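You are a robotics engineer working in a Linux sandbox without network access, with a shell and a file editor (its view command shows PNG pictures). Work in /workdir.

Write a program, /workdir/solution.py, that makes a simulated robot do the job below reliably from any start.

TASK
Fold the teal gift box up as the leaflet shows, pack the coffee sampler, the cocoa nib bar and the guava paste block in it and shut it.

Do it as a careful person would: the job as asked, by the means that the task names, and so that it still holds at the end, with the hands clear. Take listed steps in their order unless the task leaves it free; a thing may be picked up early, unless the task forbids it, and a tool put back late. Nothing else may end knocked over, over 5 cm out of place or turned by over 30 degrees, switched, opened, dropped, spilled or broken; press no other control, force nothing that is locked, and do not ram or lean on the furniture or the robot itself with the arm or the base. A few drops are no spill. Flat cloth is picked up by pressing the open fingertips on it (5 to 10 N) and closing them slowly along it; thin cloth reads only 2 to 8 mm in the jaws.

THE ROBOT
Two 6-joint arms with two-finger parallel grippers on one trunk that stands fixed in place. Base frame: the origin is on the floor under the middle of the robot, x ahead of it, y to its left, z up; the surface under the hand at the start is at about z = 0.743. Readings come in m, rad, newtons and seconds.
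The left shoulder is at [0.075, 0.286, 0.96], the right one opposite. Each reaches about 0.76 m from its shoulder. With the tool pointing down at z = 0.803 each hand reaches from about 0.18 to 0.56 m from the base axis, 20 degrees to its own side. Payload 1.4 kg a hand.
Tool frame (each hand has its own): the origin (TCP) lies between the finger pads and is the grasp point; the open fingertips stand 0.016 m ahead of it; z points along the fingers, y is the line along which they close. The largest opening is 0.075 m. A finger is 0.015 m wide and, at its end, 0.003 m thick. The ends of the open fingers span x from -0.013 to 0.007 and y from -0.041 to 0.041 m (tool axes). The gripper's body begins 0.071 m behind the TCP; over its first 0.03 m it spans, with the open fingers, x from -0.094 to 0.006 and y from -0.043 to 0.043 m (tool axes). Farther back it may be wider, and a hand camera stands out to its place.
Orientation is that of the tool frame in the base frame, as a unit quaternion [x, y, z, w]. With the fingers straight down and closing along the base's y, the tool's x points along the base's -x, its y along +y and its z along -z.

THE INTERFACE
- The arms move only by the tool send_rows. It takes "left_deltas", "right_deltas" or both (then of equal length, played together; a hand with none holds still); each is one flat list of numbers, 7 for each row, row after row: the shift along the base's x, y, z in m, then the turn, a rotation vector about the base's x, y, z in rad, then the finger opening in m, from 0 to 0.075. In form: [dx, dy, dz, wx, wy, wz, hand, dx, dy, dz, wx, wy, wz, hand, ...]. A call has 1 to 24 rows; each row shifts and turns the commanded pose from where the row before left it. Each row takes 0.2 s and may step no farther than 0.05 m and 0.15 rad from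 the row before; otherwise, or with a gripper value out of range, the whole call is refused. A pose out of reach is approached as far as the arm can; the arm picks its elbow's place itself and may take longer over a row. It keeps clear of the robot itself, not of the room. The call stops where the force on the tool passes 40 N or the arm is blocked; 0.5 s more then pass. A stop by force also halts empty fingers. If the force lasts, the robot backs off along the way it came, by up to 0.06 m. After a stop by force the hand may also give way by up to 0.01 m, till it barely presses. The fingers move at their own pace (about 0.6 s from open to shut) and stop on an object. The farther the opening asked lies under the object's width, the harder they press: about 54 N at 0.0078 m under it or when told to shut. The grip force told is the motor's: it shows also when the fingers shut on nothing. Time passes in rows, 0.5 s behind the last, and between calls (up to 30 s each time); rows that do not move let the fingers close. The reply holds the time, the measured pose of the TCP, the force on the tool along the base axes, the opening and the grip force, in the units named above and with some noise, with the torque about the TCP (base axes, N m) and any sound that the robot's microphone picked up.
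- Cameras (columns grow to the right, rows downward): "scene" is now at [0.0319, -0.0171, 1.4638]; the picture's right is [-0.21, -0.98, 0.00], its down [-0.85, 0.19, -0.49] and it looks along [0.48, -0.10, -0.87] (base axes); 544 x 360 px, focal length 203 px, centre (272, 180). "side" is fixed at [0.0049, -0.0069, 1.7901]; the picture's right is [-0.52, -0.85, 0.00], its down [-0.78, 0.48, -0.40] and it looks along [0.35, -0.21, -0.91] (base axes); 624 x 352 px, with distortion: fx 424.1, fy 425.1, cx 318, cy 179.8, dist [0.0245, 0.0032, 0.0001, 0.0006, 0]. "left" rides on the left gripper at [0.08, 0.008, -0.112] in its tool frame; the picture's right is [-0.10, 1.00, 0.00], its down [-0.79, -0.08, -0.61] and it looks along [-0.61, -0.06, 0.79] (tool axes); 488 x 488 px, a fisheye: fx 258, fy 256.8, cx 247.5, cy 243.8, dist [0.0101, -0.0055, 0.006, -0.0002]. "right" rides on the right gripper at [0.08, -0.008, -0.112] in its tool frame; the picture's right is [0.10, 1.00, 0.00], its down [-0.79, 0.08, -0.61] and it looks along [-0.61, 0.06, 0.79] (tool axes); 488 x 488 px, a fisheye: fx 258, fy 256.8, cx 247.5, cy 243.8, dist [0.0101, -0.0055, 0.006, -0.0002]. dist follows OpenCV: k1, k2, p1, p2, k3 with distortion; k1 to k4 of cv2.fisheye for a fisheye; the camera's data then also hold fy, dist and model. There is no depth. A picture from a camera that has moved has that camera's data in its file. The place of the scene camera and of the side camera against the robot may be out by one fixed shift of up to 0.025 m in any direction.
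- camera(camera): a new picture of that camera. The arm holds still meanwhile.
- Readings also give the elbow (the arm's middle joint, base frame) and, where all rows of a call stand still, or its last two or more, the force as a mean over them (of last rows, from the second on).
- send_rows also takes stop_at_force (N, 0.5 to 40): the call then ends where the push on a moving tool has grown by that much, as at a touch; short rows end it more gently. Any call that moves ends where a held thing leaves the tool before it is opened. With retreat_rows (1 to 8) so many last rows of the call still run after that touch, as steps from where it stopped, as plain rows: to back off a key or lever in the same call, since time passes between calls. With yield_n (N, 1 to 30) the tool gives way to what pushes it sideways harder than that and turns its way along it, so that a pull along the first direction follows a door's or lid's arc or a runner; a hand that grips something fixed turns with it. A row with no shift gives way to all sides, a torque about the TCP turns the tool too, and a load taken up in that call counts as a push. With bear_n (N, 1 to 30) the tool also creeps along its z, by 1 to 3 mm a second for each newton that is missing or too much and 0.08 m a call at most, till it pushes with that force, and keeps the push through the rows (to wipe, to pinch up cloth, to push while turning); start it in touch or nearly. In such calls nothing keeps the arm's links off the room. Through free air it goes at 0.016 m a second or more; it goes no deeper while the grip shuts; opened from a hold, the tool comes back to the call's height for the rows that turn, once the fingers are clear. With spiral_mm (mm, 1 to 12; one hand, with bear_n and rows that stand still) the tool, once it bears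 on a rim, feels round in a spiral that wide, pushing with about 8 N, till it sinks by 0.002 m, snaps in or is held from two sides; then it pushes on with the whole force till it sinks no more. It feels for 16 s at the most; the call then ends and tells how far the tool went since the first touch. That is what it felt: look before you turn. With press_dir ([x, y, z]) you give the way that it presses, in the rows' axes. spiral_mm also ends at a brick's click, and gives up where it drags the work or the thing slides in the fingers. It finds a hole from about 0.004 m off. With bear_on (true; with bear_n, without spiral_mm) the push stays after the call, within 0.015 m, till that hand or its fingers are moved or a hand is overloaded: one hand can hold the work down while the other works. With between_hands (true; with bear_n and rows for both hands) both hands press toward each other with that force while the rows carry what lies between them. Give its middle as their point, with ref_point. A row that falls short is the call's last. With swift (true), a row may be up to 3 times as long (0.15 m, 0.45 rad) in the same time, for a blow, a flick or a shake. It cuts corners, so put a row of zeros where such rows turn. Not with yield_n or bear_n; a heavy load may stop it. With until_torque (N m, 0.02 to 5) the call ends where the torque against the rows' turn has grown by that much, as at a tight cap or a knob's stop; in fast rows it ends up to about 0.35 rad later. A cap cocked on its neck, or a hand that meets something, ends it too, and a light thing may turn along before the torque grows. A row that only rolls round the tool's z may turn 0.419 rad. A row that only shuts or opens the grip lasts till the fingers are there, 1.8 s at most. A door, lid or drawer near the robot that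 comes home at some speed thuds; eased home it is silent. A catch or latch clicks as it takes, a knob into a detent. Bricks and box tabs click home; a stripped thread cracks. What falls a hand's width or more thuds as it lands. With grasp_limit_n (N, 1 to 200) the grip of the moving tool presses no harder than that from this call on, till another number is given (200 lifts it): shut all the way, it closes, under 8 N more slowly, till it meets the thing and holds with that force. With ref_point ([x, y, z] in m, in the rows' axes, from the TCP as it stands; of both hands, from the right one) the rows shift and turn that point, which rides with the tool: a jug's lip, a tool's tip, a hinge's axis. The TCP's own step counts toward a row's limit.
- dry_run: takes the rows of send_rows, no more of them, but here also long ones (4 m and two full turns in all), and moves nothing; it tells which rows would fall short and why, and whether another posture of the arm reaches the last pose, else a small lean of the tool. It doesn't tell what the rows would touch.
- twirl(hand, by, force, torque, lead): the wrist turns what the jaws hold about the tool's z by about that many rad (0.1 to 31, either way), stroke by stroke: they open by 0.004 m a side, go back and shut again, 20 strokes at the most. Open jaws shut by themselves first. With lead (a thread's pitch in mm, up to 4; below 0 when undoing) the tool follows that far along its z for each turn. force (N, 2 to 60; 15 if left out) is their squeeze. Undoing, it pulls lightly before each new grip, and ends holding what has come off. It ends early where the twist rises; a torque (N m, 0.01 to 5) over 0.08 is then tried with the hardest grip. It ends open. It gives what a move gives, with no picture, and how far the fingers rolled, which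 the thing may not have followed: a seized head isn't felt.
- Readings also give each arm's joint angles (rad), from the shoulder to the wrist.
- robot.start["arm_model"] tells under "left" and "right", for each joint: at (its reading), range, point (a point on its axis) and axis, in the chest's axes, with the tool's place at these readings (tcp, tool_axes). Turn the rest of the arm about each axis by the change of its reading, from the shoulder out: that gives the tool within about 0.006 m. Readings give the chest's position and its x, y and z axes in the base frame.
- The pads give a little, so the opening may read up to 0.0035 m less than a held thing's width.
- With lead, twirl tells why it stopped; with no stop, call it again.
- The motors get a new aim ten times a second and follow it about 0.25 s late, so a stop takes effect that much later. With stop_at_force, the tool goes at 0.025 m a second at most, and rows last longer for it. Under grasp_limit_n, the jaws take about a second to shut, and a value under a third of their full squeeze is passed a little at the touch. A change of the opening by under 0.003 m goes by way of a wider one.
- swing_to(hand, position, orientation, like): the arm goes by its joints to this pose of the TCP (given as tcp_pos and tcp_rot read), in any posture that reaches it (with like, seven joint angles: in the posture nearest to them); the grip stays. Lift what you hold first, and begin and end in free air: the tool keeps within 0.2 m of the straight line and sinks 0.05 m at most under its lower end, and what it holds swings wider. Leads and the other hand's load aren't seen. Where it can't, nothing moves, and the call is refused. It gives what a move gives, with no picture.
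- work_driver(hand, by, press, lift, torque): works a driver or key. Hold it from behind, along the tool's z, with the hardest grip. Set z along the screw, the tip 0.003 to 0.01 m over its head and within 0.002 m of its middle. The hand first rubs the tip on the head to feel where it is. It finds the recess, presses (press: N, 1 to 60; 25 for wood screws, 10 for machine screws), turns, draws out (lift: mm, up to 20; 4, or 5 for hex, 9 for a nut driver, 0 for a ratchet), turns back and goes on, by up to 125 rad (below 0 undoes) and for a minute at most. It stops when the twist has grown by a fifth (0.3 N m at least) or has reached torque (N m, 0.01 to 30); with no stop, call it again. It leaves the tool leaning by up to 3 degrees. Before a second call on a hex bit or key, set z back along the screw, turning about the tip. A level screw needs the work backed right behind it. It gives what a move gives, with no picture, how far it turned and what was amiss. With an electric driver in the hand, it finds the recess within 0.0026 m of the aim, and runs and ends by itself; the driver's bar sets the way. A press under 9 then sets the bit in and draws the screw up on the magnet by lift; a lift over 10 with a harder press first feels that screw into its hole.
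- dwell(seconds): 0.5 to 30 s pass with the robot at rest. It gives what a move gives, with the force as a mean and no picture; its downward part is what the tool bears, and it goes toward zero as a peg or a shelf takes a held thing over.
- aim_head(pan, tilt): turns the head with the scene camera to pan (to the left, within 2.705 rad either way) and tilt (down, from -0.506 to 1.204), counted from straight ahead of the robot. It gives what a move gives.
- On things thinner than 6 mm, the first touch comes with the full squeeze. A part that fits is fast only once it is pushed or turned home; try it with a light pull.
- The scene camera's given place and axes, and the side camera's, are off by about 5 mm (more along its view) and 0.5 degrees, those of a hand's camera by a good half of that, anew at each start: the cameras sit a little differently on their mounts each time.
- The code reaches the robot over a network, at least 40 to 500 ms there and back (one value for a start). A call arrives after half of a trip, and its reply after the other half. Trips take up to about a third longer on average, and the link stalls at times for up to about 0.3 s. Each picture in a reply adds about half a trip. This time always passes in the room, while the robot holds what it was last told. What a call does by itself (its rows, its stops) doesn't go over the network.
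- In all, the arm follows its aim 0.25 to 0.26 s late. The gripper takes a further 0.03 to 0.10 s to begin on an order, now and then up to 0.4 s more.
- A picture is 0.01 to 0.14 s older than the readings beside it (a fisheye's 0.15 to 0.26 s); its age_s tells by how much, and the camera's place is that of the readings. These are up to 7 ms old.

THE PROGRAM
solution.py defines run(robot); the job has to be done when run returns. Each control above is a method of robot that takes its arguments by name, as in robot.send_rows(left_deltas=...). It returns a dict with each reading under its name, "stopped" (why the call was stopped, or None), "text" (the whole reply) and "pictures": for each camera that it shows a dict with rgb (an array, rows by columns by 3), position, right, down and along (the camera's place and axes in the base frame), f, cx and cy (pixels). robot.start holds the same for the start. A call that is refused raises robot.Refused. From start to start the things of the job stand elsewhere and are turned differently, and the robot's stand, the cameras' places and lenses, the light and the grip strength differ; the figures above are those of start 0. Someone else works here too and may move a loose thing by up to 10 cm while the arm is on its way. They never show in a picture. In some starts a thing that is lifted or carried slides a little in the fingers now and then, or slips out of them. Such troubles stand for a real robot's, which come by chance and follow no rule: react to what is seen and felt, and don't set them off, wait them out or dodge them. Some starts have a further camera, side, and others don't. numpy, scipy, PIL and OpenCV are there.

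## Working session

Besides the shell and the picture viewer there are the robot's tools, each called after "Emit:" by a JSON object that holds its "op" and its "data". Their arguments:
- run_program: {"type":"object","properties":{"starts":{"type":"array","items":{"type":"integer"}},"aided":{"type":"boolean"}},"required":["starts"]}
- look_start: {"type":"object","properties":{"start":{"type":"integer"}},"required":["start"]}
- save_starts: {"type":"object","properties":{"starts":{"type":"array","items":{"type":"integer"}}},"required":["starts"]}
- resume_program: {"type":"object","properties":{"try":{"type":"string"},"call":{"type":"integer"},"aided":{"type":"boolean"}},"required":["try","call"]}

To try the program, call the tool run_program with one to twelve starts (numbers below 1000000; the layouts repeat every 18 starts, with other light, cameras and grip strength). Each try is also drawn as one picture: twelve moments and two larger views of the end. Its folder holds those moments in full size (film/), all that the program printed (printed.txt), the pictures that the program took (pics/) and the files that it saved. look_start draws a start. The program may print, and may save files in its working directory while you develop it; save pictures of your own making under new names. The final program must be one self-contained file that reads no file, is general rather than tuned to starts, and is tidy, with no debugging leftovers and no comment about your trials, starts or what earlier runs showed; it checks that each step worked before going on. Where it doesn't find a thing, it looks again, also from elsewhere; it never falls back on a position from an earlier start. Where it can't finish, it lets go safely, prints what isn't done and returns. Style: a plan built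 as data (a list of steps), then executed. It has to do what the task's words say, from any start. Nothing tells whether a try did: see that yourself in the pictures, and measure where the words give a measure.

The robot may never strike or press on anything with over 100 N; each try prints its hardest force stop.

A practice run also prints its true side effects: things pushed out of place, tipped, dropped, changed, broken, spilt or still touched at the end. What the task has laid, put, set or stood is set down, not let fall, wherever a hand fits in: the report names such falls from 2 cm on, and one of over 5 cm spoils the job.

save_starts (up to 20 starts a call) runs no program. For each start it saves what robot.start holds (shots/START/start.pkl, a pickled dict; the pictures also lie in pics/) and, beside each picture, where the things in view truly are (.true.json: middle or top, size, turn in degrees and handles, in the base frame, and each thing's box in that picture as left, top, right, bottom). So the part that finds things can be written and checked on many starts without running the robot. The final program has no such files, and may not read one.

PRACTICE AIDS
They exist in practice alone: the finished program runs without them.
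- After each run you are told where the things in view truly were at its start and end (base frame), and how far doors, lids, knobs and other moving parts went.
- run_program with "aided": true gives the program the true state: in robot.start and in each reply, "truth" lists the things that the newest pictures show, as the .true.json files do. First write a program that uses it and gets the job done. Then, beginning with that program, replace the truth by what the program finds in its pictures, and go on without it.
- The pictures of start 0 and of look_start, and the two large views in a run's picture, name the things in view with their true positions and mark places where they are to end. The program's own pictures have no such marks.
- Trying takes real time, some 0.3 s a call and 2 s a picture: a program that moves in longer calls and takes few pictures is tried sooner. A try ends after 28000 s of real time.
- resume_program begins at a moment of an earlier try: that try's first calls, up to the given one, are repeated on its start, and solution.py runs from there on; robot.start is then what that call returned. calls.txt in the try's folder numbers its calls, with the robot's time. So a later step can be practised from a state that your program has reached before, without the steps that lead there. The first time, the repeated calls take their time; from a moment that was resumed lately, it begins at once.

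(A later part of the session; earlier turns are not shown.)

Emit:
{"op": "run_program", "data": {"starts": [1008,1010,1011,1012,1014,1015,1016,1018,1019,1020,1021,1024]}}

```text
start 1008: the program ran to its end; ended at 1779 s after 838 calls; force stops 1, the hardest at 40 N; side effects: none; picture: runs/077_start1008/film.png
truly, at the start (base frame, m): teal gift box middle [0.292, -0.061, 0.744], turned -117.0 degrees; coffee sampler middle [0.227, 0.172, 0.753], turned 57.0 degrees; teal gift box inside top [0.295, -0.063, 0.746], turned -117.0 degrees; cocoa nib bar middle [0.474, 0.234, 0.751], turned -112.0 degrees; guava paste block middle [0.447, -0.566, 0.751], turned -110.0 degrees; teal gift box right back ear middle [0.318, -0.212, 0.744], turned to 0.0 degrees (shut 90.0, open 0.0); teal gift box right outer wall middle [0.232, -0.177, 0.744], turned to 0.0 degrees (shut 90.0, open 0.0); teal gift box left front ear middle [0.265, 0.09, 0.744], turned to -0.0 degrees (shut 90.0, open 0.0); teal gift box right wall top middle [0.216, -0.209, 0.744], turned to 0.0 degrees (shut 90.0, open 0.0); teal gift box left outer wall middle [0.352, 0.056, 0.744], turned to 0.0 degrees (shut 90.0, open 0.0); teal gift box front wall middle [0.208, -0.018, 0.744], turned to 0.0 degrees (shut 90.0, open 0.0); teal gift box back wall middle [0.376, -0.104, 0.744], turned to -0.0 degrees (shut 90.0, open 0.0); teal gift box left wall top middle [0.368, 0.088, 0.744], turned to 0.0 degrees (shut 90.0, open 0.0); teal gift box right inner wall middle [0.2, -0.241, 0.744], turned to 0.0 degrees (shut 90.0, open 0.0); teal gift box right front ear middle [0.153, -0.128, 0.744], turned to -0.0 degrees (shut 90.0, open 0.0); teal gift box left inner wall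 middle [0.384, 0.119, 0.744], turned to 0.0 degrees (shut 90.0, open 0.0)
truly, at the end (base frame, m): teal gift box middle [0.423, -0.016, 0.744], turned -92.0 degrees; coffee sampler middle [0.375, 0.38, 0.753], turned 90.0 degrees; teal gift box inside top [0.427, -0.016, 0.746], turned -92.0 degrees; cocoa nib bar middle [0.499, 0.381, 0.751], turned -91.0 degrees; guava paste block middle [0.447, -0.566, 0.751], turned -110.0 degrees; teal gift box right lid wing middle [0.488, -0.13, 0.87], turned to 0.2 degrees (shut 90.0, open 0.0); teal gift box left lid wing middle [0.498, 0.092, 0.87], turned to 0.7 degrees (shut 90.0, open 0.0); teal gift box left wall top middle [0.427, 0.079, 0.809], turned to 91.5 degrees (shut 90.0, open 0.0); teal gift box right wall top middle [0.419, -0.111, 0.809], turned to 90.8 degrees (shut 90.0, open 0.0); teal gift box left outer wall middle [0.427, 0.083, 0.777], turned to 89.6 degrees (shut 90.0, open 0.0); teal gift box right outer wall middle [0.419, -0.114, 0.777], turned to 89.6 degrees (shut 90.0, open 0.0); teal gift box left front ear middle [0.393, 0.081, 0.775], turned to 89.6 degrees (shut 90.0, open 0.0); teal gift box left inner wall middle [0.427, 0.075, 0.777], turned to 87.8 degrees (shut 90.0, open 0.0); teal gift box right inner wall middle [0.419, -0.107, 0.777], turned to 88.6 degrees (shut 90.0, open 0.0); teal gift box right back ear middle [0.455, -0.113, 0.778], turned to 89.5 degrees (shut 90.0, open 0.0); teal gift box left back ear middle [0.463, 0.078, 0.778], turned to 89.5 degrees (shut 90.0, open 0.0)
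truly, parts that move: teal gift box right back ear turns from 90 (shut) to 0 (open) degrees: 0 at the start, -2.6 to 150.5 on the way, 89.5 at the end; teal gift box right outer wall turns from 90 (shut) to 0 (open) degrees: 0 at the start, -0.7 to 90.8 on the way, 89.6 at the end; teal gift box left front ear turns from 90 (shut) to 0 (open) degrees: -0 at the start, -17.4 to 168 on the way, 89.6 at the end; teal gift box right wall top turns from 90 (shut) to 0 (open) degrees: 0 at the start, -0.5 to 98.5 on the way, 90.8 at the end; teal gift box left outer wall turns from 90 (shut) to 0 (open) degrees: 0 at the start, -0.1 to 90.5 on the way, 89.6 at the end; teal gift box front wall turns from 90 (shut) to 0 (open) degrees: 0 at the start, 0 to 144.2 on the way, 90.9 at the end; teal gift box back wall turns from 90 (shut) to 0 (open) degrees: -0 at the start, -0 to 86.7 on the way, 86 at the end; teal gift box left wall top turns from 90 (shut) to 0 (open) degrees: 0 at the start, -0.7 to 97.9 on the way, 91.5 at the end
Now: find the things on the table
Now: lay the coffee sampler ready
Now: lay the cocoa nib bar ready
Now: slide the blank in front of the robot
Now: measure the blank
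Now: start the left side flap
Now: start the right side flap
Now: start the back wall
Now: start the back wall
Now: start the back wall
Now: start the back wall
Now: start the front wall
Now: start the front wall
Now: start the front wall
Now: start the front wall
Now: fold the front wall up
Now: fold the back wall up
Now: fold the left back ear in
Now: fold the right back ear in
Now: fold the left front ear in
Now: fold the right front ear in
Now: crease the left side flap
Now: crease the right side flap
Now: roll the right side wall over the ears
Now: roll the left side wall over the ears
  trouble: stopped in row 4 (right hand): the force on the tool passed its limit at 40 N (the readings are from after the stop); the commanded pose is now the measured one
Now: roll the left side wall over the ears
Now: roll the left side wall over the ears
Now: roll the left side wall over the ears
Now: roll the left side wall over the ears
Now: roll the left side wall over the ears
Now: roll the left side wall over the ears
Stopped at "roll the left side wall over the ears": it did not work in 7 tries. Not done: roll the left side wall over the ears; pack the coffee sampler; pack the cocoa nib bar; pack the guava paste block; fold the tuck; start the wings; fold the left wing in; fold the right wing in; shut the lid

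start 1010: the program ran to its end; ended at 1602 s after 792 calls; force stops 0; side effects: none; picture: runs/077_start1010/film.png
truly, at the start (base frame, m): teal gift box middle [0.257, 0.012, 0.744], turned -97.0 degrees; coffee sampler middle [0.327, 0.343, 0.753], turned 140.0 degrees; teal gift box inside top [0.261, 0.012, 0.746], turned -97.0 degrees; cocoa nib bar middle [0.514, 0.262, 0.751], turned 127.0 degrees; guava paste block middle [0.522, -0.292, 0.751], turned -103.0 degrees; teal gift box right back ear middle [0.333, -0.121, 0.744], turned to 0.0 degrees (shut 90.0, open 0.0); teal gift box left inner wall middle [0.283, 0.213, 0.744], turned to 0.0 degrees (shut 90.0, open 0.0); teal gift box left wall top middle [0.278, 0.178, 0.744], turned to 0.0 degrees (shut 90.0, open 0.0); teal gift box right outer wall middle [0.24, -0.118, 0.744], turned to 0.0 degrees (shut 90.0, open 0.0); teal gift box left outer wall middle [0.274, 0.142, 0.744], turned to 0.0 degrees (shut 90.0, open 0.0); teal gift box right wall top middle [0.236, -0.153, 0.744], turned to 0.0 degrees (shut 90.0, open 0.0); teal gift box left back ear middle [0.365, 0.122, 0.744], turned to 0.0 degrees (shut 90.0, open 0.0); teal gift box back wall middle [0.351, 0.0, 0.744], turned to -0.0 degrees (shut 90.0, open 0.0); teal gift box right lid wing middle [0.429, -0.122, 0.744], turned to 0.0 degrees (shut 90.0, open 0.0); teal gift box right inner wall middle [0.231, -0.188, 0.744], turned to 0.0 degrees (shut 90.0, open 0.0); teal gift box lid middle [0.442, -0.012, 0.744], turned to -0.0 degrees (shut 90.0, open 0.0)
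truly, at the end (base frame, m): teal gift box middle [0.369, 0.019, 0.744], turned -88.0 degrees; coffee sampler middle [0.377, 0.073, 0.756], turned 92.0 degrees; teal gift box inside top [0.373, 0.019, 0.746], turned -88.0 degrees; cocoa nib bar middle [0.376, 0.021, 0.754], turned 91.0 degrees; guava paste block middle [0.377, -0.035, 0.754], turned -91.0 degrees; teal gift box left wall top middle [0.365, 0.114, 0.809], turned to 90.4 degrees (shut 90.0, open 0.0); teal gift box left outer wall middle [0.365, 0.117, 0.777], turned to 89.6 degrees (shut 90.0, open 0.0); teal gift box left front ear middle [0.33, 0.113, 0.777], turned to 89.6 degrees (shut 90.0, open 0.0); teal gift box right wall top middle [0.373, -0.076, 0.81], turned to 90.3 degrees (shut 90.0, open 0.0); teal gift box left inner wall middle [0.365, 0.11, 0.777], turned to 88.9 degrees (shut 90.0, open 0.0); teal gift box left lid wing middle [0.366, 0.105, 0.783], turned to 91.3 degrees (shut 90.0, open 0.0); teal gift box left back ear middle [0.398, 0.115, 0.775], turned to 89.6 degrees (shut 90.0, open 0.0); teal gift box right outer wall middle [0.373, -0.08, 0.777], turned to 89.6 degrees (shut 90.0, open 0.0); teal gift box right front ear middle [0.338, -0.078, 0.777], turned to 89.6 degrees (shut 90.0, open 0.0); teal gift box right inner wall middle [0.373, -0.072, 0.777], turned to 89.0 degrees (shut 90.0, open 0.0); teal gift box right back ear middle [0.406, -0.075, 0.775], turned to 89.6 degrees (shut 90.0, open 0.0)
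truly, parts that move: teal gift box right back ear turns from 90 (shut) to 0 (open) degrees: 0 at the start, -2.3 to 157.5 on the way, 89.6 at the end; teal gift box left inner wall turns from 90 (shut) to 0 (open) degrees: 0 at the start, -0.1 to 110.8 on the way, 88.9 at the end; teal gift box left wall top turns from 90 (shut) to 0 (open) degrees: 0 at the start, -2 to 97.8 on the way, 90.4 at the end; teal gift box right outer wall turns from 90 (shut) to 0 (open) degrees: 0 at the start, -7.9 to 90.8 on the way, 89.6 at the end; teal gift box left outer wall turns from 90 (shut) to 0 (open) degrees: 0 at the start, -0.1 to 90.4 on the way, 89.6 at the end; teal gift box right wall top turns from 90 (shut) to 0 (open) degrees: 0 at the start, -0.4 to 98.9 on the way, 90.3 at the end; teal gift box left back ear turns from 90 (shut) to 0 (open) degrees: 0 at the start, -2.9 to 150.7 on the way, 89.6 at the end; teal gift box back wall turns from 90 (shut) to 0 (open) degrees: -0 at the start, -0 to 91.2 on the way, 91.2 at the end
Now: find the things on the table
Now: lay the cocoa nib bar ready
Now: lay the guava paste block ready
Now: slide the blank in front of the robot
Now: measure the blank
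Now: start the left side flap
Now: start the left side flap
Now: start the right side flap
Now: start the back wall
Now: start the back wall
Now: start the back wall
Now: start the front wall
Now: start the front wall
Now: start the front wall
Now: start the front wall
Now: fold the front wall up
Now: fold the back wall up
Now: fold the left back ear in
Now: fold the right back ear in
Now: fold the left front ear in
Now: fold the right front ear in
Now: crease the left side flap
Now: crease the right side flap
Now: roll the right side wall over the ears
Now: roll the left side wall over the ears
Now: pack the coffee sampler
Now: pack the cocoa nib bar
Now: pack the guava paste block
Now: fold the tuck
Now: start the wings
Now: fold the left wing in
Now: fold the right wing in
Now: shut the lid
The box is folded, packed and shut.

start 1011: the program ran to its end; ended at 1623 s after 842 calls; force stops 1, the hardest at 40 N; side effects: none; picture: runs/077_start1011/film.png
truly, at the start (base frame, m): teal gift box middle [0.289, -0.123, 0.744], turned -72.0 degrees; coffee sampler middle [0.252, 0.208, 0.753], turned 72.0 degrees; teal gift box inside top [0.293, -0.122, 0.746], turned -72.0 degrees; cocoa nib bar middle [0.404, 0.147, 0.751], turned 98.0 degrees; guava paste block middle [0.321, -0.471, 0.751], turned 154.0 degrees; teal gift box right outer wall middle [0.33, -0.248, 0.744], turned to 0.0 degrees (shut 90.0, open 0.0); teal gift box left wall top middle [0.237, 0.035, 0.744], turned to 0.0 degrees (shut 90.0, open 0.0); teal gift box left outer wall middle [0.248, 0.001, 0.744], turned to 0.0 degrees (shut 90.0, open 0.0); teal gift box right wall top middle [0.341, -0.282, 0.744], turned to 0.0 degrees (shut 90.0, open 0.0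); teal gift box left inner wall middle [0.226, 0.069, 0.744], turned to 0.0 degrees (shut 90.0, open 0.0); teal gift box left back ear middle [0.339, 0.022, 0.744], turned to 0.0 degrees (shut 90.0, open 0.0); teal gift box right front ear middle [0.239, -0.268, 0.744], turned to -0.0 degrees (shut 90.0, open 0.0); teal gift box right inner wall middle [0.352, -0.315, 0.744], turned to 0.0 degrees (shut 90.0, open 0.0); teal gift box right back ear middle [0.416, -0.21, 0.744], turned to 0.0 degrees (shut 90.0, open 0.0); teal gift box left front ear middle [0.163, -0.036, 0.744], turned to -0.0 degrees (shut 90.0, open 0.0); teal gift box front wall middle [0.2, -0.152, 0.744], turned to 0.0 degrees (shut 90.0, open 0.0)
truly, at the end (base frame, m): teal gift box middle [0.377, 0.007, 0.744], turned -88.0 degrees; coffee sampler middle [0.386, 0.057, 0.756], turned 91.0 degrees; teal gift box inside top [0.381, 0.007, 0.746], turned -88.0 degrees; guava paste block middle [0.384, -0.048, 0.754], turned -93.0 degrees; teal gift box left wall top middle [0.374, 0.102, 0.809], turned to 90.6 degrees (shut 90.0, open 0.0); teal gift box right wall top middle [0.381, -0.088, 0.809], turned to 91.0 degrees (shut 90.0, open 0.0); teal gift box left outer wall middle [0.374, 0.106, 0.777], turned to 89.6 degrees (shut 90.0, open 0.0); teal gift box left front ear middle [0.338, 0.101, 0.778], turned to 89.5 degrees (shut 90.0, open 0.0); teal gift box left inner wall middle [0.374, 0.098, 0.777], turned to 88.7 degrees (shut 90.0, open 0.0); teal gift box left lid wing middle [0.375, 0.093, 0.783], turned to 91.5 degrees (shut 90.0, open 0.0); teal gift box left back ear middle [0.407, 0.103, 0.775], turned to 89.6 degrees (shut 90.0, open 0.0); teal gift box right outer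 wall middle [0.381, -0.091, 0.777], turned to 89.6 degrees (shut 90.0, open 0.0); teal gift box right front ear middle [0.345, -0.089, 0.778], turned to 89.5 degrees (shut 90.0, open 0.0); teal gift box right inner wall middle [0.381, -0.084, 0.777], turned to 88.4 degrees (shut 90.0, open 0.0); teal gift box right lid wing middle [0.381, -0.08, 0.783], turned to 89.1 degrees (shut 90.0, open 0.0); teal gift box lid middle [0.378, 0.007, 0.807], turned to 91.0 degrees (shut 90.0, open 0.0)
truly, parts that move: teal gift box right outer wall turns from 90 (shut) to 0 (open) degrees: 0 at the start, -0.7 to 91.1 on the way, 89.6 at the end; teal gift box left wall top turns from 90 (shut) to 0 (open) degrees: 0 at the start, -0.3 to 97.7 on the way, 90.6 at the end; teal gift box left outer wall turns from 90 (shut) to 0 (open) degrees: 0 at the start, -0.1 to 90.6 on the way, 89.6 at the end; teal gift box right wall top turns from 90 (shut) to 0 (open) degrees: 0 at the start, -1 to 97.5 on the way, 91 at the end; teal gift box left inner wall turns from 90 (shut) to 0 (open) degrees: 0 at the start, -0.1 to 110.6 on the way, 88.7 at the end; teal gift box left back ear turns from 90 (shut) to 0 (open) degrees: 0 at the start, -5.3 to 154.1 on the way, 89.6 at the end; teal gift box right front ear turns from 90 (shut) to 0 (open) degrees: -0 at the start, -14.7 to 171.9 on the way, 89.5 at the end; teal gift box right inner wall turns from 90 (shut) to 0 (open) degrees: 0 at the start, -0.3 to 110.5 on the way, 88.4 at the end
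Now: find the things on the table
Now: lay the coffee sampler ready
Now: lay the cocoa nib bar ready
  trouble: the hand missed the cocoa nib bar
Now: lay the cocoa nib bar ready
Now: slide the blank in front of the robot
Now: measure the blank
Now: start the left side flap
Now: start the left side flap
Now: start the right side flap
Now: start the back wall
Now: start the back wall
Now: start the front wall
Now: start the front wall
Now: start the front wall
Now: fold the front wall up
Now: fold the back wall up
Now: fold the left back ear in
  trouble: stopped in row 4 (right hand): the force on the tool passed its limit at 40 N (the readings are from after the stop); the commanded pose is now the measured one
Now: fold the left back ear in
Now: fold the right back ear in
Now: fold the left front ear in
Now: fold the right front ear in
Now: crease the left side flap
Now: crease the right side flap
Now: roll the right side wall over the ears
Now: roll the left side wall over the ears
Now: pack the coffee sampler
Now: pack the cocoa nib bar
Now: pack the guava paste block
  trouble: stopped in row 3 (right hand): the held thing left the tool; the commanded pose is now the measured one
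Now: pack the guava paste block
Now: fold the tuck
Now: start the wings
Now: fold the left wing in
Now: fold the right wing in
Now: shut the lid
The box is folded, packed and shut.

start 1012: the program ran to its end; ended at 1687 s after 790 calls; force stops 1, the hardest at 40 N; side effects: none; picture: runs/077_start1012/film.png
truly, at the start (base frame, m): teal gift box middle [0.388, -0.04, 0.744], turned -82.0 degrees; coffee sampler middle [0.506, 0.228, 0.753], turned -143.0 degrees; teal gift box inside top [0.392, -0.039, 0.746], turned -82.0 degrees; cocoa nib bar middle [0.626, 0.323, 0.751], turned -95.0 degrees; guava paste block middle [0.291, -0.434, 0.751], turned -54.0 degrees; teal gift box right front ear middle [0.313, -0.174, 0.744], turned to -0.0 degrees (shut 90.0, open 0.0); teal gift box right outer wall middle [0.406, -0.169, 0.744], turned to -0.0 degrees (shut 90.0, open 0.0); teal gift box right wall top middle [0.411, -0.205, 0.744], turned to 0.0 degrees (shut 90.0, open 0.0); teal gift box right inner wall middle [0.416, -0.24, 0.744], turned to 0.0 degrees (shut 90.0, open 0.0); teal gift box front wall middle [0.295, -0.052, 0.744], turned to 0.0 degrees (shut 90.0, open 0.0); teal gift box right back ear middle [0.497, -0.148, 0.744], turned to 0.0 degrees (shut 90.0, open 0.0); teal gift box back wall middle [0.482, -0.026, 0.744], turned to -0.0 degrees (shut 90.0, open 0.0); teal gift box right lid wing middle [0.589, -0.124, 0.744], turned to 0.0 degrees (shut 90.0, open 0.0); teal gift box left front ear middle [0.28, 0.069, 0.744], turned to -0.0 degrees (shut 90.0, open 0.0); teal gift box left outer wall middle [0.37, 0.09, 0.745], turned to 0.0 degrees (shut 90.0, open 0.0); teal gift box lid middle [0.573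, -0.014, 0.744], turned to 0.0 degrees (shut 90.0, open 0.0)
truly, at the end (base frame, m): teal gift box middle [0.377, -0.002, 0.744], turned -90.0 degrees; coffee sampler middle [0.383, 0.049, 0.756], turned -90.0 degrees; teal gift box inside top [0.381, -0.002, 0.746], turned -90.0 degrees; cocoa nib bar middle [0.382, -0.003, 0.754], turned -94.0 degrees; guava paste block middle [0.391, -0.059, 0.754], turned -97.0 degrees; teal gift box right wall top middle [0.377, -0.098, 0.809], turned to 90.8 degrees (shut 90.0, open 0.0); teal gift box left wall top middle [0.377, 0.093, 0.809], turned to 91.0 degrees (shut 90.0, open 0.0); teal gift box right outer wall middle [0.377, -0.101, 0.777], turned to 89.6 degrees (shut 90.0, open 0.0); teal gift box right front ear middle [0.341, -0.098, 0.778], turned to 89.6 degrees (shut 90.0, open 0.0); teal gift box left outer wall middle [0.377, 0.096, 0.777], turned to 89.6 degrees (shut 90.0, open 0.0); teal gift box left front ear middle [0.34, 0.093, 0.778], turned to 89.5 degrees (shut 90.0, open 0.0); teal gift box right inner wall middle [0.377, -0.094, 0.777], turned to 88.5 degrees (shut 90.0, open 0.0); teal gift box right lid wing middle [0.377, -0.09, 0.783], turned to 89.1 degrees (shut 90.0, open 0.0); teal gift box left inner wall middle [0.377, 0.089, 0.777], turned to 88.4 degrees (shut 90.0, open 0.0); teal gift box left lid wing middle [0.377, 0.085, 0.783], turned to 89.6 degrees (shut 90.0, open 0.0); teal gift box left back ear middle [0.41, 0.093, 0.775], turned to 89.6 degrees (shut 90.0, open 0.0)
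truly, parts that move: teal gift box right front ear turns from 90 (shut) to 0 (open) degrees: -0 at the start, -15.4 to 171.9 on the way, 89.6 at the end; teal gift box right outer wall turns from 90 (shut) to 0 (open) degrees: -0 at the start, -8.2 to 90.7 on the way, 89.6 at the end; teal gift box right wall top turns from 90 (shut) to 0 (open) degrees: 0 at the start, -0.3 to 97.2 on the way, 90.8 at the end; teal gift box right inner wall turns from 90 (shut) to 0 (open) degrees: 0 at the start, 0 to 109.4 on the way, 88.5 at the end; teal gift box front wall turns from 90 (shut) to 0 (open) degrees: 0 at the start, 0 to 143.5 on the way, 85.4 at the end; teal gift box right back ear turns from 90 (shut) to 0 (open) degrees: 0 at the start, -2.3 to 153.6 on the way, 89.5 at the end; teal gift box back wall turns from 90 (shut) to 0 (open) degrees: -0 at the start, -0 to 91.2 on the way, 91.2 at the end; teal gift box right lid wing turns from 90 (shut) to 0 (open) degrees: 0 at the start, -1.2 to 152.3 on the way, 89.1 at the end
Now: find the things on the table
Now: lay the coffee sampler ready
  trouble: stopped in row 1 (left hand): the force on the tool passed its limit at 40 N (the readings are from after the stop); the commanded pose is now the measured one
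Now: lay the coffee sampler ready
Now: slide the blank in front of the robot
Now: measure the blank
Now: start the left side flap
Now: start the left side flap
Now: start the right side flap
Now: start the right side flap
Now: start the back wall
Now: start the back wall
Now: start the front wall
Now: start the front wall
Now: start the front wall
Now: start the front wall
Now: fold the front wall up
Now: fold the back wall up
Now: fold the left back ear in
Now: fold the right back ear in
Now: fold the left front ear in
Now: fold the right front ear in
Now: crease the left side flap
Now: crease the right side flap
Now: roll the right side wall over the ears
Now: roll the left side wall over the ears
Now: pack the coffee sampler
Now: pack the cocoa nib bar
Now: pack the guava paste block
Now: fold the tuck
Now: start the wings
Now: fold the left wing in
Now: fold the right wing in
Now: shut the lid
The box is folded, packed and shut.

start 1014: the program ran to its end; ended at 1506 s after 800 calls; force stops 1, the hardest at 40 N; side effects: none; picture: runs/077_start1014/film.png
truly, at the start (base frame, m): teal gift box middle [0.444, 0.065, 0.744], turned -103.0 degrees; coffee sampler middle [0.434, 0.482, 0.753], turned 49.0 degrees; teal gift box inside top [0.448, 0.065, 0.746], turned -103.0 degrees; cocoa nib bar middle [0.66, 0.333, 0.751], turned 67.0 degrees; guava paste block middle [0.334, -0.274, 0.751], turned 5.0 degrees; teal gift box right front ear middle [0.327, -0.034, 0.744], turned to -0.0 degrees (shut 90.0, open 0.0); teal gift box right wall top middle [0.408, -0.097, 0.744], turned to 0.0 degrees (shut 90.0, open 0.0); teal gift box right outer wall middle [0.416, -0.062, 0.744], turned to 0.0 degrees (shut 90.0, open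 0.0); teal gift box right inner wall middle [0.4, -0.132, 0.744], turned to 0.0 degrees (shut 90.0, open 0.0); teal gift box front wall middle [0.353, 0.086, 0.744], turned to 0.0 degrees (shut 90.0, open 0.0); teal gift box left front ear middle [0.38, 0.205, 0.744], turned to -0.0 degrees (shut 90.0, open 0.0); teal gift box left outer wall middle [0.473, 0.193, 0.744], turned to 0.0 degrees (shut 90.0, open 0.0); teal gift box left wall top middle [0.48, 0.228, 0.744], turned to 0.0 degrees (shut 90.0, open 0.0); teal gift box left inner wall middle [0.488, 0.263, 0.744], turned to 0.0 degrees (shut 90.0, open 0.0); teal gift box right back ear middle [0.508, -0.074, 0.744], turned to 0.0 degrees (shut 90.0, open 0.0); teal gift box back wall middle [0.536, 0.045, 0.744], turned to -0.0 degrees (shut 90.0, open 0.0)
truly, at the end (base frame, m): teal gift box middle [0.382, 0.0, 0.744], turned -90.0 degrees; coffee sampler middle [0.389, 0.051, 0.756], turned 90.0 degrees; teal gift box inside top [0.386, 0.0, 0.746], turned -90.0 degrees; cocoa nib bar middle [0.387, 0.0, 0.754], turned 84.0 degrees; guava paste block middle [0.385, -0.056, 0.754], turned -94.0 degrees; teal gift box left wall top middle [0.382, 0.095, 0.809], turned to 90.7 degrees (shut 90.0, open 0.0); teal gift box right wall top middle [0.382, -0.095, 0.81], turned to 88.9 degrees (shut 90.0, open 0.0); teal gift box left outer wall middle [0.382, 0.098, 0.777], turned to 89.6 degrees (shut 90.0, open 0.0); teal gift box left front ear middle [0.345, 0.095, 0.778], turned to 89.5 degrees (shut 90.0, open 0.0); teal gift box right outer wall middle [0.382, -0.099, 0.777], turned to 89.6 degrees (shut 90.0, open 0.0); teal gift box right front ear middle [0.346, -0.095, 0.778], turned to 89.5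 degrees (shut 90.0, open 0.0); teal gift box left inner wall middle [0.382, 0.091, 0.777], turned to 88.6 degrees (shut 90.0, open 0.0); teal gift box left lid wing middle [0.382, 0.087, 0.783], turned to 90.1 degrees (shut 90.0, open 0.0); teal gift box left back ear middle [0.415, 0.095, 0.775], turned to 89.6 degrees (shut 90.0, open 0.0); teal gift box right inner wall middle [0.382, -0.092, 0.778], turned to 90.4 degrees (shut 90.0, open 0.0); teal gift box right lid wing middle [0.383, -0.087, 0.783], turned to 89.9 degrees (shut 90.0, open 0.0)
truly, parts that move: teal gift box right front ear turns from 90 (shut) to 0 (open) degrees: -0 at the start, -13 to 165.1 on the way, 89.5 at the end; teal gift box right wall top turns from 90 (shut) to 0 (open) degrees: 0 at the start, -0.9 to 91.5 on the way, 88.9 at the end; teal gift box right outer wall turns from 90 (shut) to 0 (open) degrees: 0 at the start, -1 to 90.5 on the way, 89.6 at the end; teal gift box right inner wall turns from 90 (shut) to 0 (open) degrees: 0 at the start, -0.4 to 133 on the way, 90.4 at the end; teal gift box front wall turns from 90 (shut) to 0 (open) degrees: 0 at the start, 0 to 142.5 on the way, 86 at the end; teal gift box left front ear turns from 90 (shut) to 0 (open) degrees: -0 at the start, -13 to 172 on the way, 89.5 at the end; teal gift box left outer wall turns from 90 (shut) to 0 (open) degrees: 0 at the start, -0.1 to 90.6 on the way, 89.6 at the end; teal gift box left wall top turns from 90 (shut) to 0 (open) degrees: 0 at the start, -0.4 to 97.9 on the way, 90.7 at the end
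Now: find the things on the table
Now: lay the guava paste block ready
Now: slide the blank in front of the robot
Now: measure the blank
Now: start the left side flap
Now: start the right side flap
Now: start the right side flap
Now: start the back wall
Now: start the back wall
Now: start the front wall
Now: start the front wall
Now: start the front wall
Now: start the front wall
Now: start the front wall
Now: fold the front wall up
  trouble: stopped in row 3 (left hand): the force on the tool passed its limit at 40 N (the readings are from after the stop); the commanded pose is now the measured one
Now: fold the front wall up
Now: fold the back wall up
Now: fold the left back ear in
Now: fold the right back ear in
Now: fold the left front ear in
Now: fold the right front ear in
Now: crease the left side flap
Now: crease the right side flap
Now: roll the right side wall over the ears
Now: roll the left side wall over the ears
Now: pack the coffee sampler
Now: pack the cocoa nib bar
Now: pack the guava paste block
Now: fold the tuck
Now: start the wings
Now: fold the left wing in
Now: fold the right wing in
Now: shut the lid
The box is folded, packed and shut.

start 1015: the program ran to its end; ended at 1475 s after 779 calls; force stops 0; side effects: none; picture: runs/077_start1015/film.png
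truly, at the start (base frame, m): teal gift box middle [0.328, -0.13, 0.744], turned -41.0 degrees; coffee sampler middle [0.276, 0.164, 0.753], turned 15.0 degrees; teal gift box inside top [0.331, -0.127, 0.746], turned -41.0 degrees; cocoa nib bar middle [0.376, 0.218, 0.751], turned -130.0 degrees; guava paste block middle [0.316, -0.403, 0.751], turned -129.0 degrees; teal gift box left back ear middle [0.296, 0.02, 0.744], turned to 0.0 degrees (shut 90.0, open 0.0); teal gift box right front ear middle [0.36, -0.28, 0.744], turned to -0.0 degrees (shut 90.0, open 0.0); teal gift box front wall middle [0.267, -0.201, 0.744], turned to 0.0 degrees (shut 90.0, open 0.0); teal gift box left wall top middle [0.202, -0.021, 0.744], turned to 0.0 degrees (shut 90.0, open 0.0); teal gift box left outer wall middle [0.229, -0.044, 0.744], turned to 0.0 degrees (shut 90.0, open 0.0); teal gift box left lid wing middle [0.366, 0.085, 0.744], turned to 0.0 degrees (shut 90.0, open 0.0); teal gift box left inner wall middle [0.175, 0.002, 0.744], turned to 0.0 degrees (shut 90.0, open 0.0); teal gift box right outer wall middle [0.427, -0.216, 0.744], turned to 0.0 degrees (shut 90.0, open 0.0); teal gift box right wall top middle [0.454, -0.239, 0.744], turned to 0.0 degrees (shut 90.0, open 0.0); teal gift box back wall middle [0.39, -0.059, 0.744], turned to -0.0 degrees (shut 90.0, open 0.0); teal gift box right inner wall middle [0.481, -0.262, 0.744], turned to 0.0 degrees (shut 90.0, open 0.0)
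truly, at the end (base frame, m): teal gift box middle [0.38, 0.003, 0.744], turned -88.0 degrees; coffee sampler middle [0.384, 0.052, 0.756], turned 91.0 degrees; teal gift box inside top [0.384, 0.003, 0.746], turned -88.0 degrees; guava paste block middle [0.387, -0.053, 0.754], turned -89.0 degrees; teal gift box left wall top middle [0.376, 0.098, 0.809], turned to 90.6 degrees (shut 90.0, open 0.0); teal gift box right wall top middle [0.383, -0.092, 0.81], turned to 84.2 degrees (shut 90.0, open 0.0); teal gift box left outer wall middle [0.376, 0.101, 0.777], turned to 89.6 degrees (shut 90.0, open 0.0); teal gift box left front ear middle [0.341, 0.097, 0.777], turned to 89.6 degrees (shut 90.0, open 0.0); teal gift box left inner wall middle [0.377, 0.094, 0.777], turned to 88.7 degrees (shut 90.0, open 0.0); teal gift box left lid wing middle [0.377, 0.089, 0.783], turned to 91.3 degrees (shut 90.0, open 0.0); teal gift box left back ear middle [0.41, 0.099, 0.775], turned to 89.6 degrees (shut 90.0, open 0.0); teal gift box right outer wall middle [0.383, -0.096, 0.777], turned to 89.6 degrees (shut 90.0, open 0.0); teal gift box right inner wall middle [0.383, -0.088, 0.778], turned to 95.1 degrees (shut 90.0, open 0.0); teal gift box right lid wing middle [0.383, -0.084, 0.783], turned to 89.9 degrees (shut 90.0, open 0.0); teal gift box right back ear middle [0.416, -0.091, 0.775], turned to 89.6 degrees (shut 90.0, open 0.0); teal gift box lid middle [0.38, 0.003, 0.807], turned to 91.0 degrees (shut 90.0, open 0.0)
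truly, parts that move: teal gift box left back ear turns from 90 (shut) to 0 (open) degrees: 0 at the start, -3.2 to 152.2 on the way, 89.6 at the end; teal gift box right front ear turns from 90 (shut) to 0 (open) degrees: -0 at the start, -17 to 172 on the way, 89.7 at the end; teal gift box front wall turns from 90 (shut) to 0 (open) degrees: 0 at the start, 0 to 144 on the way, 87.1 at the end; teal gift box left wall top turns from 90 (shut) to 0 (open) degrees: 0 at the start, -0.8 to 98 on the way, 90.6 at the end; teal gift box left outer wall turns from 90 (shut) to 0 (open) degrees: 0 at the start, -0.1 to 90.5 on the way, 89.6 at the end; teal gift box left lid wing turns from 90 (shut) to 0 (open) degrees: 0 at the start, -2.5 to 154.4 on the way, 91.3 at the end; teal gift box left inner wall turns from 90 (shut) to 0 (open) degrees: 0 at the start, 0 to 110.1 on the way, 88.7 at the end; teal gift box right outer wall turns from 90 (shut) to 0 (open) degrees: 0 at the start, -0.4 to 90.4 on the way, 89.6 at the end
Now: find the things on the table
Now: lay the coffee sampler ready
Now: lay the cocoa nib bar ready
Now: slide the blank in front of the robot
Now: slide the blank in front of the robot
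Now: measure the blank
Now: start the left side flap
Now: start the right side flap
Now: start the back wall
Now: start the back wall
Now: start the front wall
Now: start the front wall
Now: start the front wall
Now: start the front wall
Now: fold the front wall up
Now: fold the back wall up
Now: fold the left back ear in
Now: fold the right back ear in
Now: fold the left front ear in
Now: fold the right front ear in
Now: crease the left side flap
Now: crease the right side flap
Now: roll the right side wall over the ears
Now: roll the left side wall over the ears
Now: pack the coffee sampler
Now: pack the cocoa nib bar
Now: pack the guava paste block
Now: fold the tuck
Now: start the wings
Now: fold the left wing in
Now: fold the right wing in
Now: shut the lid
The box is folded, packed and shut.

start 1016: the program ran to its end; ended at 1711 s after 867 calls; force stops 0; side effects: none; picture: runs/077_start1016/film.png
truly, at the start (base frame, m): teal gift box middle [0.453, 0.06, 0.744], turned -124.0 degrees; coffee sampler middle [0.321, 0.226, 0.753], turned 84.0 degrees; teal gift box inside top [0.456, 0.057, 0.746], turned -124.0 degrees; cocoa nib bar middle [0.571, 0.402, 0.751], turned -58.0 degrees; guava paste block middle [0.509, -0.345, 0.751], turned 114.0 degrees; teal gift box right inner wall middle [0.341, -0.109, 0.744], turned to 0.0 degrees (shut 90.0, open 0.0); teal gift box right wall top middle [0.361, -0.079, 0.744], turned to 0.0 degrees (shut 90.0, open 0.0); teal gift box right outer wall middle [0.381, -0.05, 0.744], turned to 0.0 degrees (shut 90.0, open 0.0); teal gift box left front ear middle [0.444, 0.213, 0.744], turned to -0.0 degrees (shut 90.0, open 0.0); teal gift box right front ear middle [0.308, 0.009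, 0.744], turned to -0.0 degrees (shut 90.0, open 0.0); teal gift box right back ear middle [0.463, -0.094, 0.744], turned to 0.0 degrees (shut 90.0, open 0.0); teal gift box front wall middle [0.375, 0.111, 0.744], turned to 0.0 degrees (shut 90.0, open 0.0); teal gift box left outer wall middle [0.526, 0.169, 0.744], turned to 0.0 degrees (shut 90.0, open 0.0); teal gift box left wall top middle [0.545, 0.199, 0.744], turned to 0.0 degrees (shut 90.0, open 0.0); teal gift box left inner wall middle [0.565, 0.228, 0.744], turned to 0.0 degrees (shut 90.0, open 0.0); teal gift box right lid wing middle [0.548, -0.137, 0.744], turned to 0.0 degrees (shut 90.0, open 0.0)
truly, at the end (base frame, m): teal gift box middle [0.389, -0.003, 0.744], turned -90.0 degrees; coffee sampler middle [0.4, 0.047, 0.756], turned 91.0 degrees; cocoa nib bar middle [0.399, -0.002, 0.754], turned -96.0 degrees; guava paste block middle [0.396, -0.058, 0.754], turned 87.0 degrees; teal gift box left wall top middle [0.389, 0.093, 0.809], turned to 90.4 degrees (shut 90.0, open 0.0); teal gift box right wall top middle [0.39, -0.098, 0.81], turned to 89.6 degrees (shut 90.0, open 0.0); teal gift box left outer wall middle [0.389, 0.096, 0.777], turned to 89.6 degrees (shut 90.0, open 0.0); teal gift box right outer wall middle [0.39, -0.101, 0.777], turned to 89.6 degrees (shut 90.0, open 0.0); teal gift box right front ear middle [0.354, -0.098, 0.777], turned to 89.6 degrees (shut 90.0, open 0.0); teal gift box left front ear middle [0.353, 0.092, 0.777], turned to 89.5 degrees (shut 90.0, open 0.0); teal gift box left inner wall middle [0.389, 0.089, 0.777], turned to 88.9 degrees (shut 90.0, open 0.0); teal gift box left lid wing middle [0.389, 0.084, 0.783], turned to 90.1 degrees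 (shut 90.0, open 0.0); teal gift box right inner wall middle [0.39, -0.094, 0.778], turned to 89.8 degrees (shut 90.0, open 0.0); teal gift box right lid wing middle [0.39, -0.089, 0.783], turned to 90.5 degrees (shut 90.0, open 0.0); teal gift box left back ear middle [0.422, 0.093, 0.775], turned to 89.6 degrees (shut 90.0, open 0.0); teal gift box lid middle [0.389, -0.003, 0.807], turned to 91.0 degrees (shut 90.0, open 0.0)
truly, parts that move: teal gift box right inner wall turns from 90 (shut) to 0 (open) degrees: 0 at the start, 0 to 109.3 on the way, 89.8 at the end; teal gift box right wall top turns from 90 (shut) to 0 (open) degrees: 0 at the start, -0.6 to 91.1 on the way, 89.6 at the end; teal gift box right outer wall turns from 90 (shut) to 0 (open) degrees: 0 at the start, -0.7 to 91.7 on the way, 89.6 at the end; teal gift box left front ear turns from 90 (shut) to 0 (open) degrees: -0 at the start, -17.5 to 167.7 on the way, 89.5 at the end; teal gift box right front ear turns from 90 (shut) to 0 (open) degrees: -0 at the start, -17.5 to 172 on the way, 89.6 at the end; teal gift box right back ear turns from 90 (shut) to 0 (open) degrees: 0 at the start, -2.1 to 150.7 on the way, 89.5 at the end; teal gift box front wall turns from 90 (shut) to 0 (open) degrees: 0 at the start, 0 to 144.1 on the way, 86.2 at the end; teal gift box left outer wall turns from 90 (shut) to 0 (open) degrees: 0 at the start, -0.1 to 90.4 on the way, 89.6 at the end
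Now: find the things on the table
Now: lay the coffee sampler ready
Now: lay the guava paste block ready
Now: slide the blank in front of the robot
Now: slide the blank in front of the robot
Now: measure the blank
Now: start the left side flap
Now: start the left side flap
Now: start the left side flap
Now: start the right side flap
Now: start the back wall
Now: start the back wall
Now: start the back wall
Now: start the back wall
Now: start the back wall
Now: start the back wall
Now: start the back wall
Now: start the front wall
Now: start the front wall
Now: start the front wall
Now: start the front wall
Now: start the front wall
Now: fold the front wall up
Now: fold the back wall up
Now: fold the left back ear in
Now: fold the right back ear in
Now: fold the left front ear in
Now: fold the right front ear in
Now: crease the left side flap
Now: crease the right side flap
Now: roll the right side wall over the ears
Now: roll the left side wall over the ears
Now: pack the coffee sampler
Now: pack the cocoa nib bar
Now: pack the guava paste block
Now: fold the tuck
Now: start the wings
Now: fold the left wing in
Now: fold the right wing in
Now: shut the lid
The box is folded, packed and shut.

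start 1018: the program ran to its end; ended at 1753 s after 830 calls; force stops 0; side effects: none; picture: runs/077_start1018/film.png
truly, at the start (base frame, m): teal gift box middle [0.294, -0.003, 0.744], turned -106.0 degrees; coffee sampler middle [0.523, 0.189, 0.753], turned -86.0 degrees; teal gift box inside top [0.297, -0.004, 0.746], turned -106.0 degrees; cocoa nib bar middle [0.396, 0.335, 0.751], turned -76.0 degrees; guava paste block middle [0.217, -0.305, 0.751], turned -53.0 degrees; teal gift box right back ear middle [0.348, -0.147, 0.744], turned to 0.0 degrees (shut 90.0, open 0.0); teal gift box right outer wall middle [0.257, -0.129, 0.744], turned to 0.0 degrees (shut 90.0, open 0.0); teal gift box right wall top middle [0.247, -0.163, 0.744], turned to 0.0 degrees (shut 90.0, open 0.0); teal gift box back wall middle [0.384, -0.029, 0.744], turned to -0.0 degrees (shut 90.0, open 0.0); teal gift box left front ear middle [0.239, 0.14, 0.744], turned to -0.0 degrees (shut 90.0, open 0.0); teal gift box left wall top middle [0.34, 0.157, 0.744], turned to 0.0 degrees (shut 90.0, open 0.0); teal gift box left outer wall middle [0.33, 0.123, 0.744], turned to 0.0 degrees (shut 90.0, open 0.0); teal gift box left inner wall middle [0.35, 0.191, 0.744], turned to 0.0 degrees (shut 90.0, open 0.0); teal gift box right inner wall middle [0.237, -0.197, 0.744], turned to 0.0 degrees (shut 90.0, open 0.0); teal gift box right front ear middle [0.17, -0.095, 0.744], turned to -0.0 degrees (shut 90.0, open 0.0); teal gift box right lid wing middle [0.442, -0.162, 0.744], turned to 0.0 degrees (shut 90.0, open 0.0)
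truly, at the end (base frame, m): teal gift box middle [0.371, 0.009, 0.744], turned -87.0 degrees; teal gift box inside top [0.375, 0.009, 0.746], turned -87.0 degrees; cocoa nib bar middle [0.372, 0.011, 0.754], turned -90.0 degrees; guava paste block middle [0.381, -0.046, 0.754], turned -90.0 degrees; teal gift box left wall top middle [0.366, 0.104, 0.809], turned to 90.8 degrees (shut 90.0, open 0.0); teal gift box right wall top middle [0.377, -0.086, 0.809], turned to 91.3 degrees (shut 90.0, open 0.0); teal gift box left outer wall middle [0.366, 0.108, 0.777], turned to 89.6 degrees (shut 90.0, open 0.0); teal gift box left front ear middle [0.331, 0.102, 0.777], turned to 89.5 degrees (shut 90.0, open 0.0); teal gift box left inner wall middle [0.366, 0.1, 0.777], turned to 88.5 degrees (shut 90.0, open 0.0); teal gift box left lid wing middle [0.367, 0.095, 0.783], turned to 91.3 degrees (shut 90.0, open 0.0); teal gift box left back ear middle [0.4, 0.106, 0.775], turned to 89.6 degrees (shut 90.0, open 0.0); teal gift box right front ear middle [0.341, -0.088, 0.777], turned to 89.5 degrees (shut 90.0, open 0.0); teal gift box right outer wall middle [0.377, -0.089, 0.777], turned to 89.6 degrees (shut 90.0, open 0.0); teal gift box right inner wall middle [0.376, -0.082, 0.777], turned to 88.1 degrees (shut 90.0, open 0.0); teal gift box right lid wing middle [0.377, -0.078, 0.783], turned to 89.1 degrees (shut 90.0, open 0.0); teal gift box right back ear middle [0.41, -0.084, 0.775], turned to 89.6 degrees (shut 90.0, open 0.0)
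truly, parts that move: teal gift box right back ear turns from 90 (shut) to 0 (open) degrees: 0 at the start, -2.9 to 149.8 on the way, 89.6 at the end; teal gift box right outer wall turns from 90 (shut) to 0 (open) degrees: 0 at the start, -2.1 to 90.5 on the way, 89.6 at the end; teal gift box right wall top turns from 90 (shut) to 0 (open) degrees: 0 at the start, -0.7 to 98.1 on the way, 91.3 at the end; teal gift box back wall turns from 90 (shut) to 0 (open) degrees: -0 at the start, -0 to 91.2 on the way, 91.2 at the end; teal gift box left front ear turns from 90 (shut) to 0 (open) degrees: -0 at the start, -17.6 to 170.3 on the way, 89.5 at the end; teal gift box left wall top turns from 90 (shut) to 0 (open) degrees: 0 at the start, -0.4 to 97.3 on the way, 90.8 at the end; teal gift box left outer wall turns from 90 (shut) to 0 (open) degrees: 0 at the start, -0.1 to 90.5 on the way, 89.6 at the end; teal gift box left inner wall turns from 90 (shut) to 0 (open) degrees: 0 at the start, -0.3 to 109.7 on the way, 88.5 at the end
Now: find the things on the table
Now: lay the coffee sampler ready
Now: lay the cocoa nib bar ready
Now: lay the guava paste block ready
Now: slide the blank in front of the robot
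Now: slide the blank in front of the robot
Now: measure the blank
Now: start the left side flap
Now: start the left side flap
Now: start the right side flap
Now: start the back wall
Now: start the back wall
Now: start the back wall
Now: start the back wall
Now: start the front wall
Now: start the front wall
Now: start the front wall
Now: start the front wall
Now: fold the front wall up
Now: fold the back wall up
Now: fold the left back ear in
Now: fold the right back ear in
Now: fold the left front ear in
Now: fold the right front ear in
Now: crease the left side flap
Now: crease the right side flap
Now: roll the right side wall over the ears
Now: roll the left side wall over the ears
Now: pack the coffee sampler
Now: pack the cocoa nib bar
Now: pack the guava paste block
Now: fold the tuck
Now: start the wings
Now: fold the left wing in
Now: fold the right wing in
Now: shut the lid
The box is folded, packed and shut.

start 1019: the program ran to its end; ended at 1642 s after 834 calls; force stops 0; side effects: none; picture: runs/077_start1019/film.png
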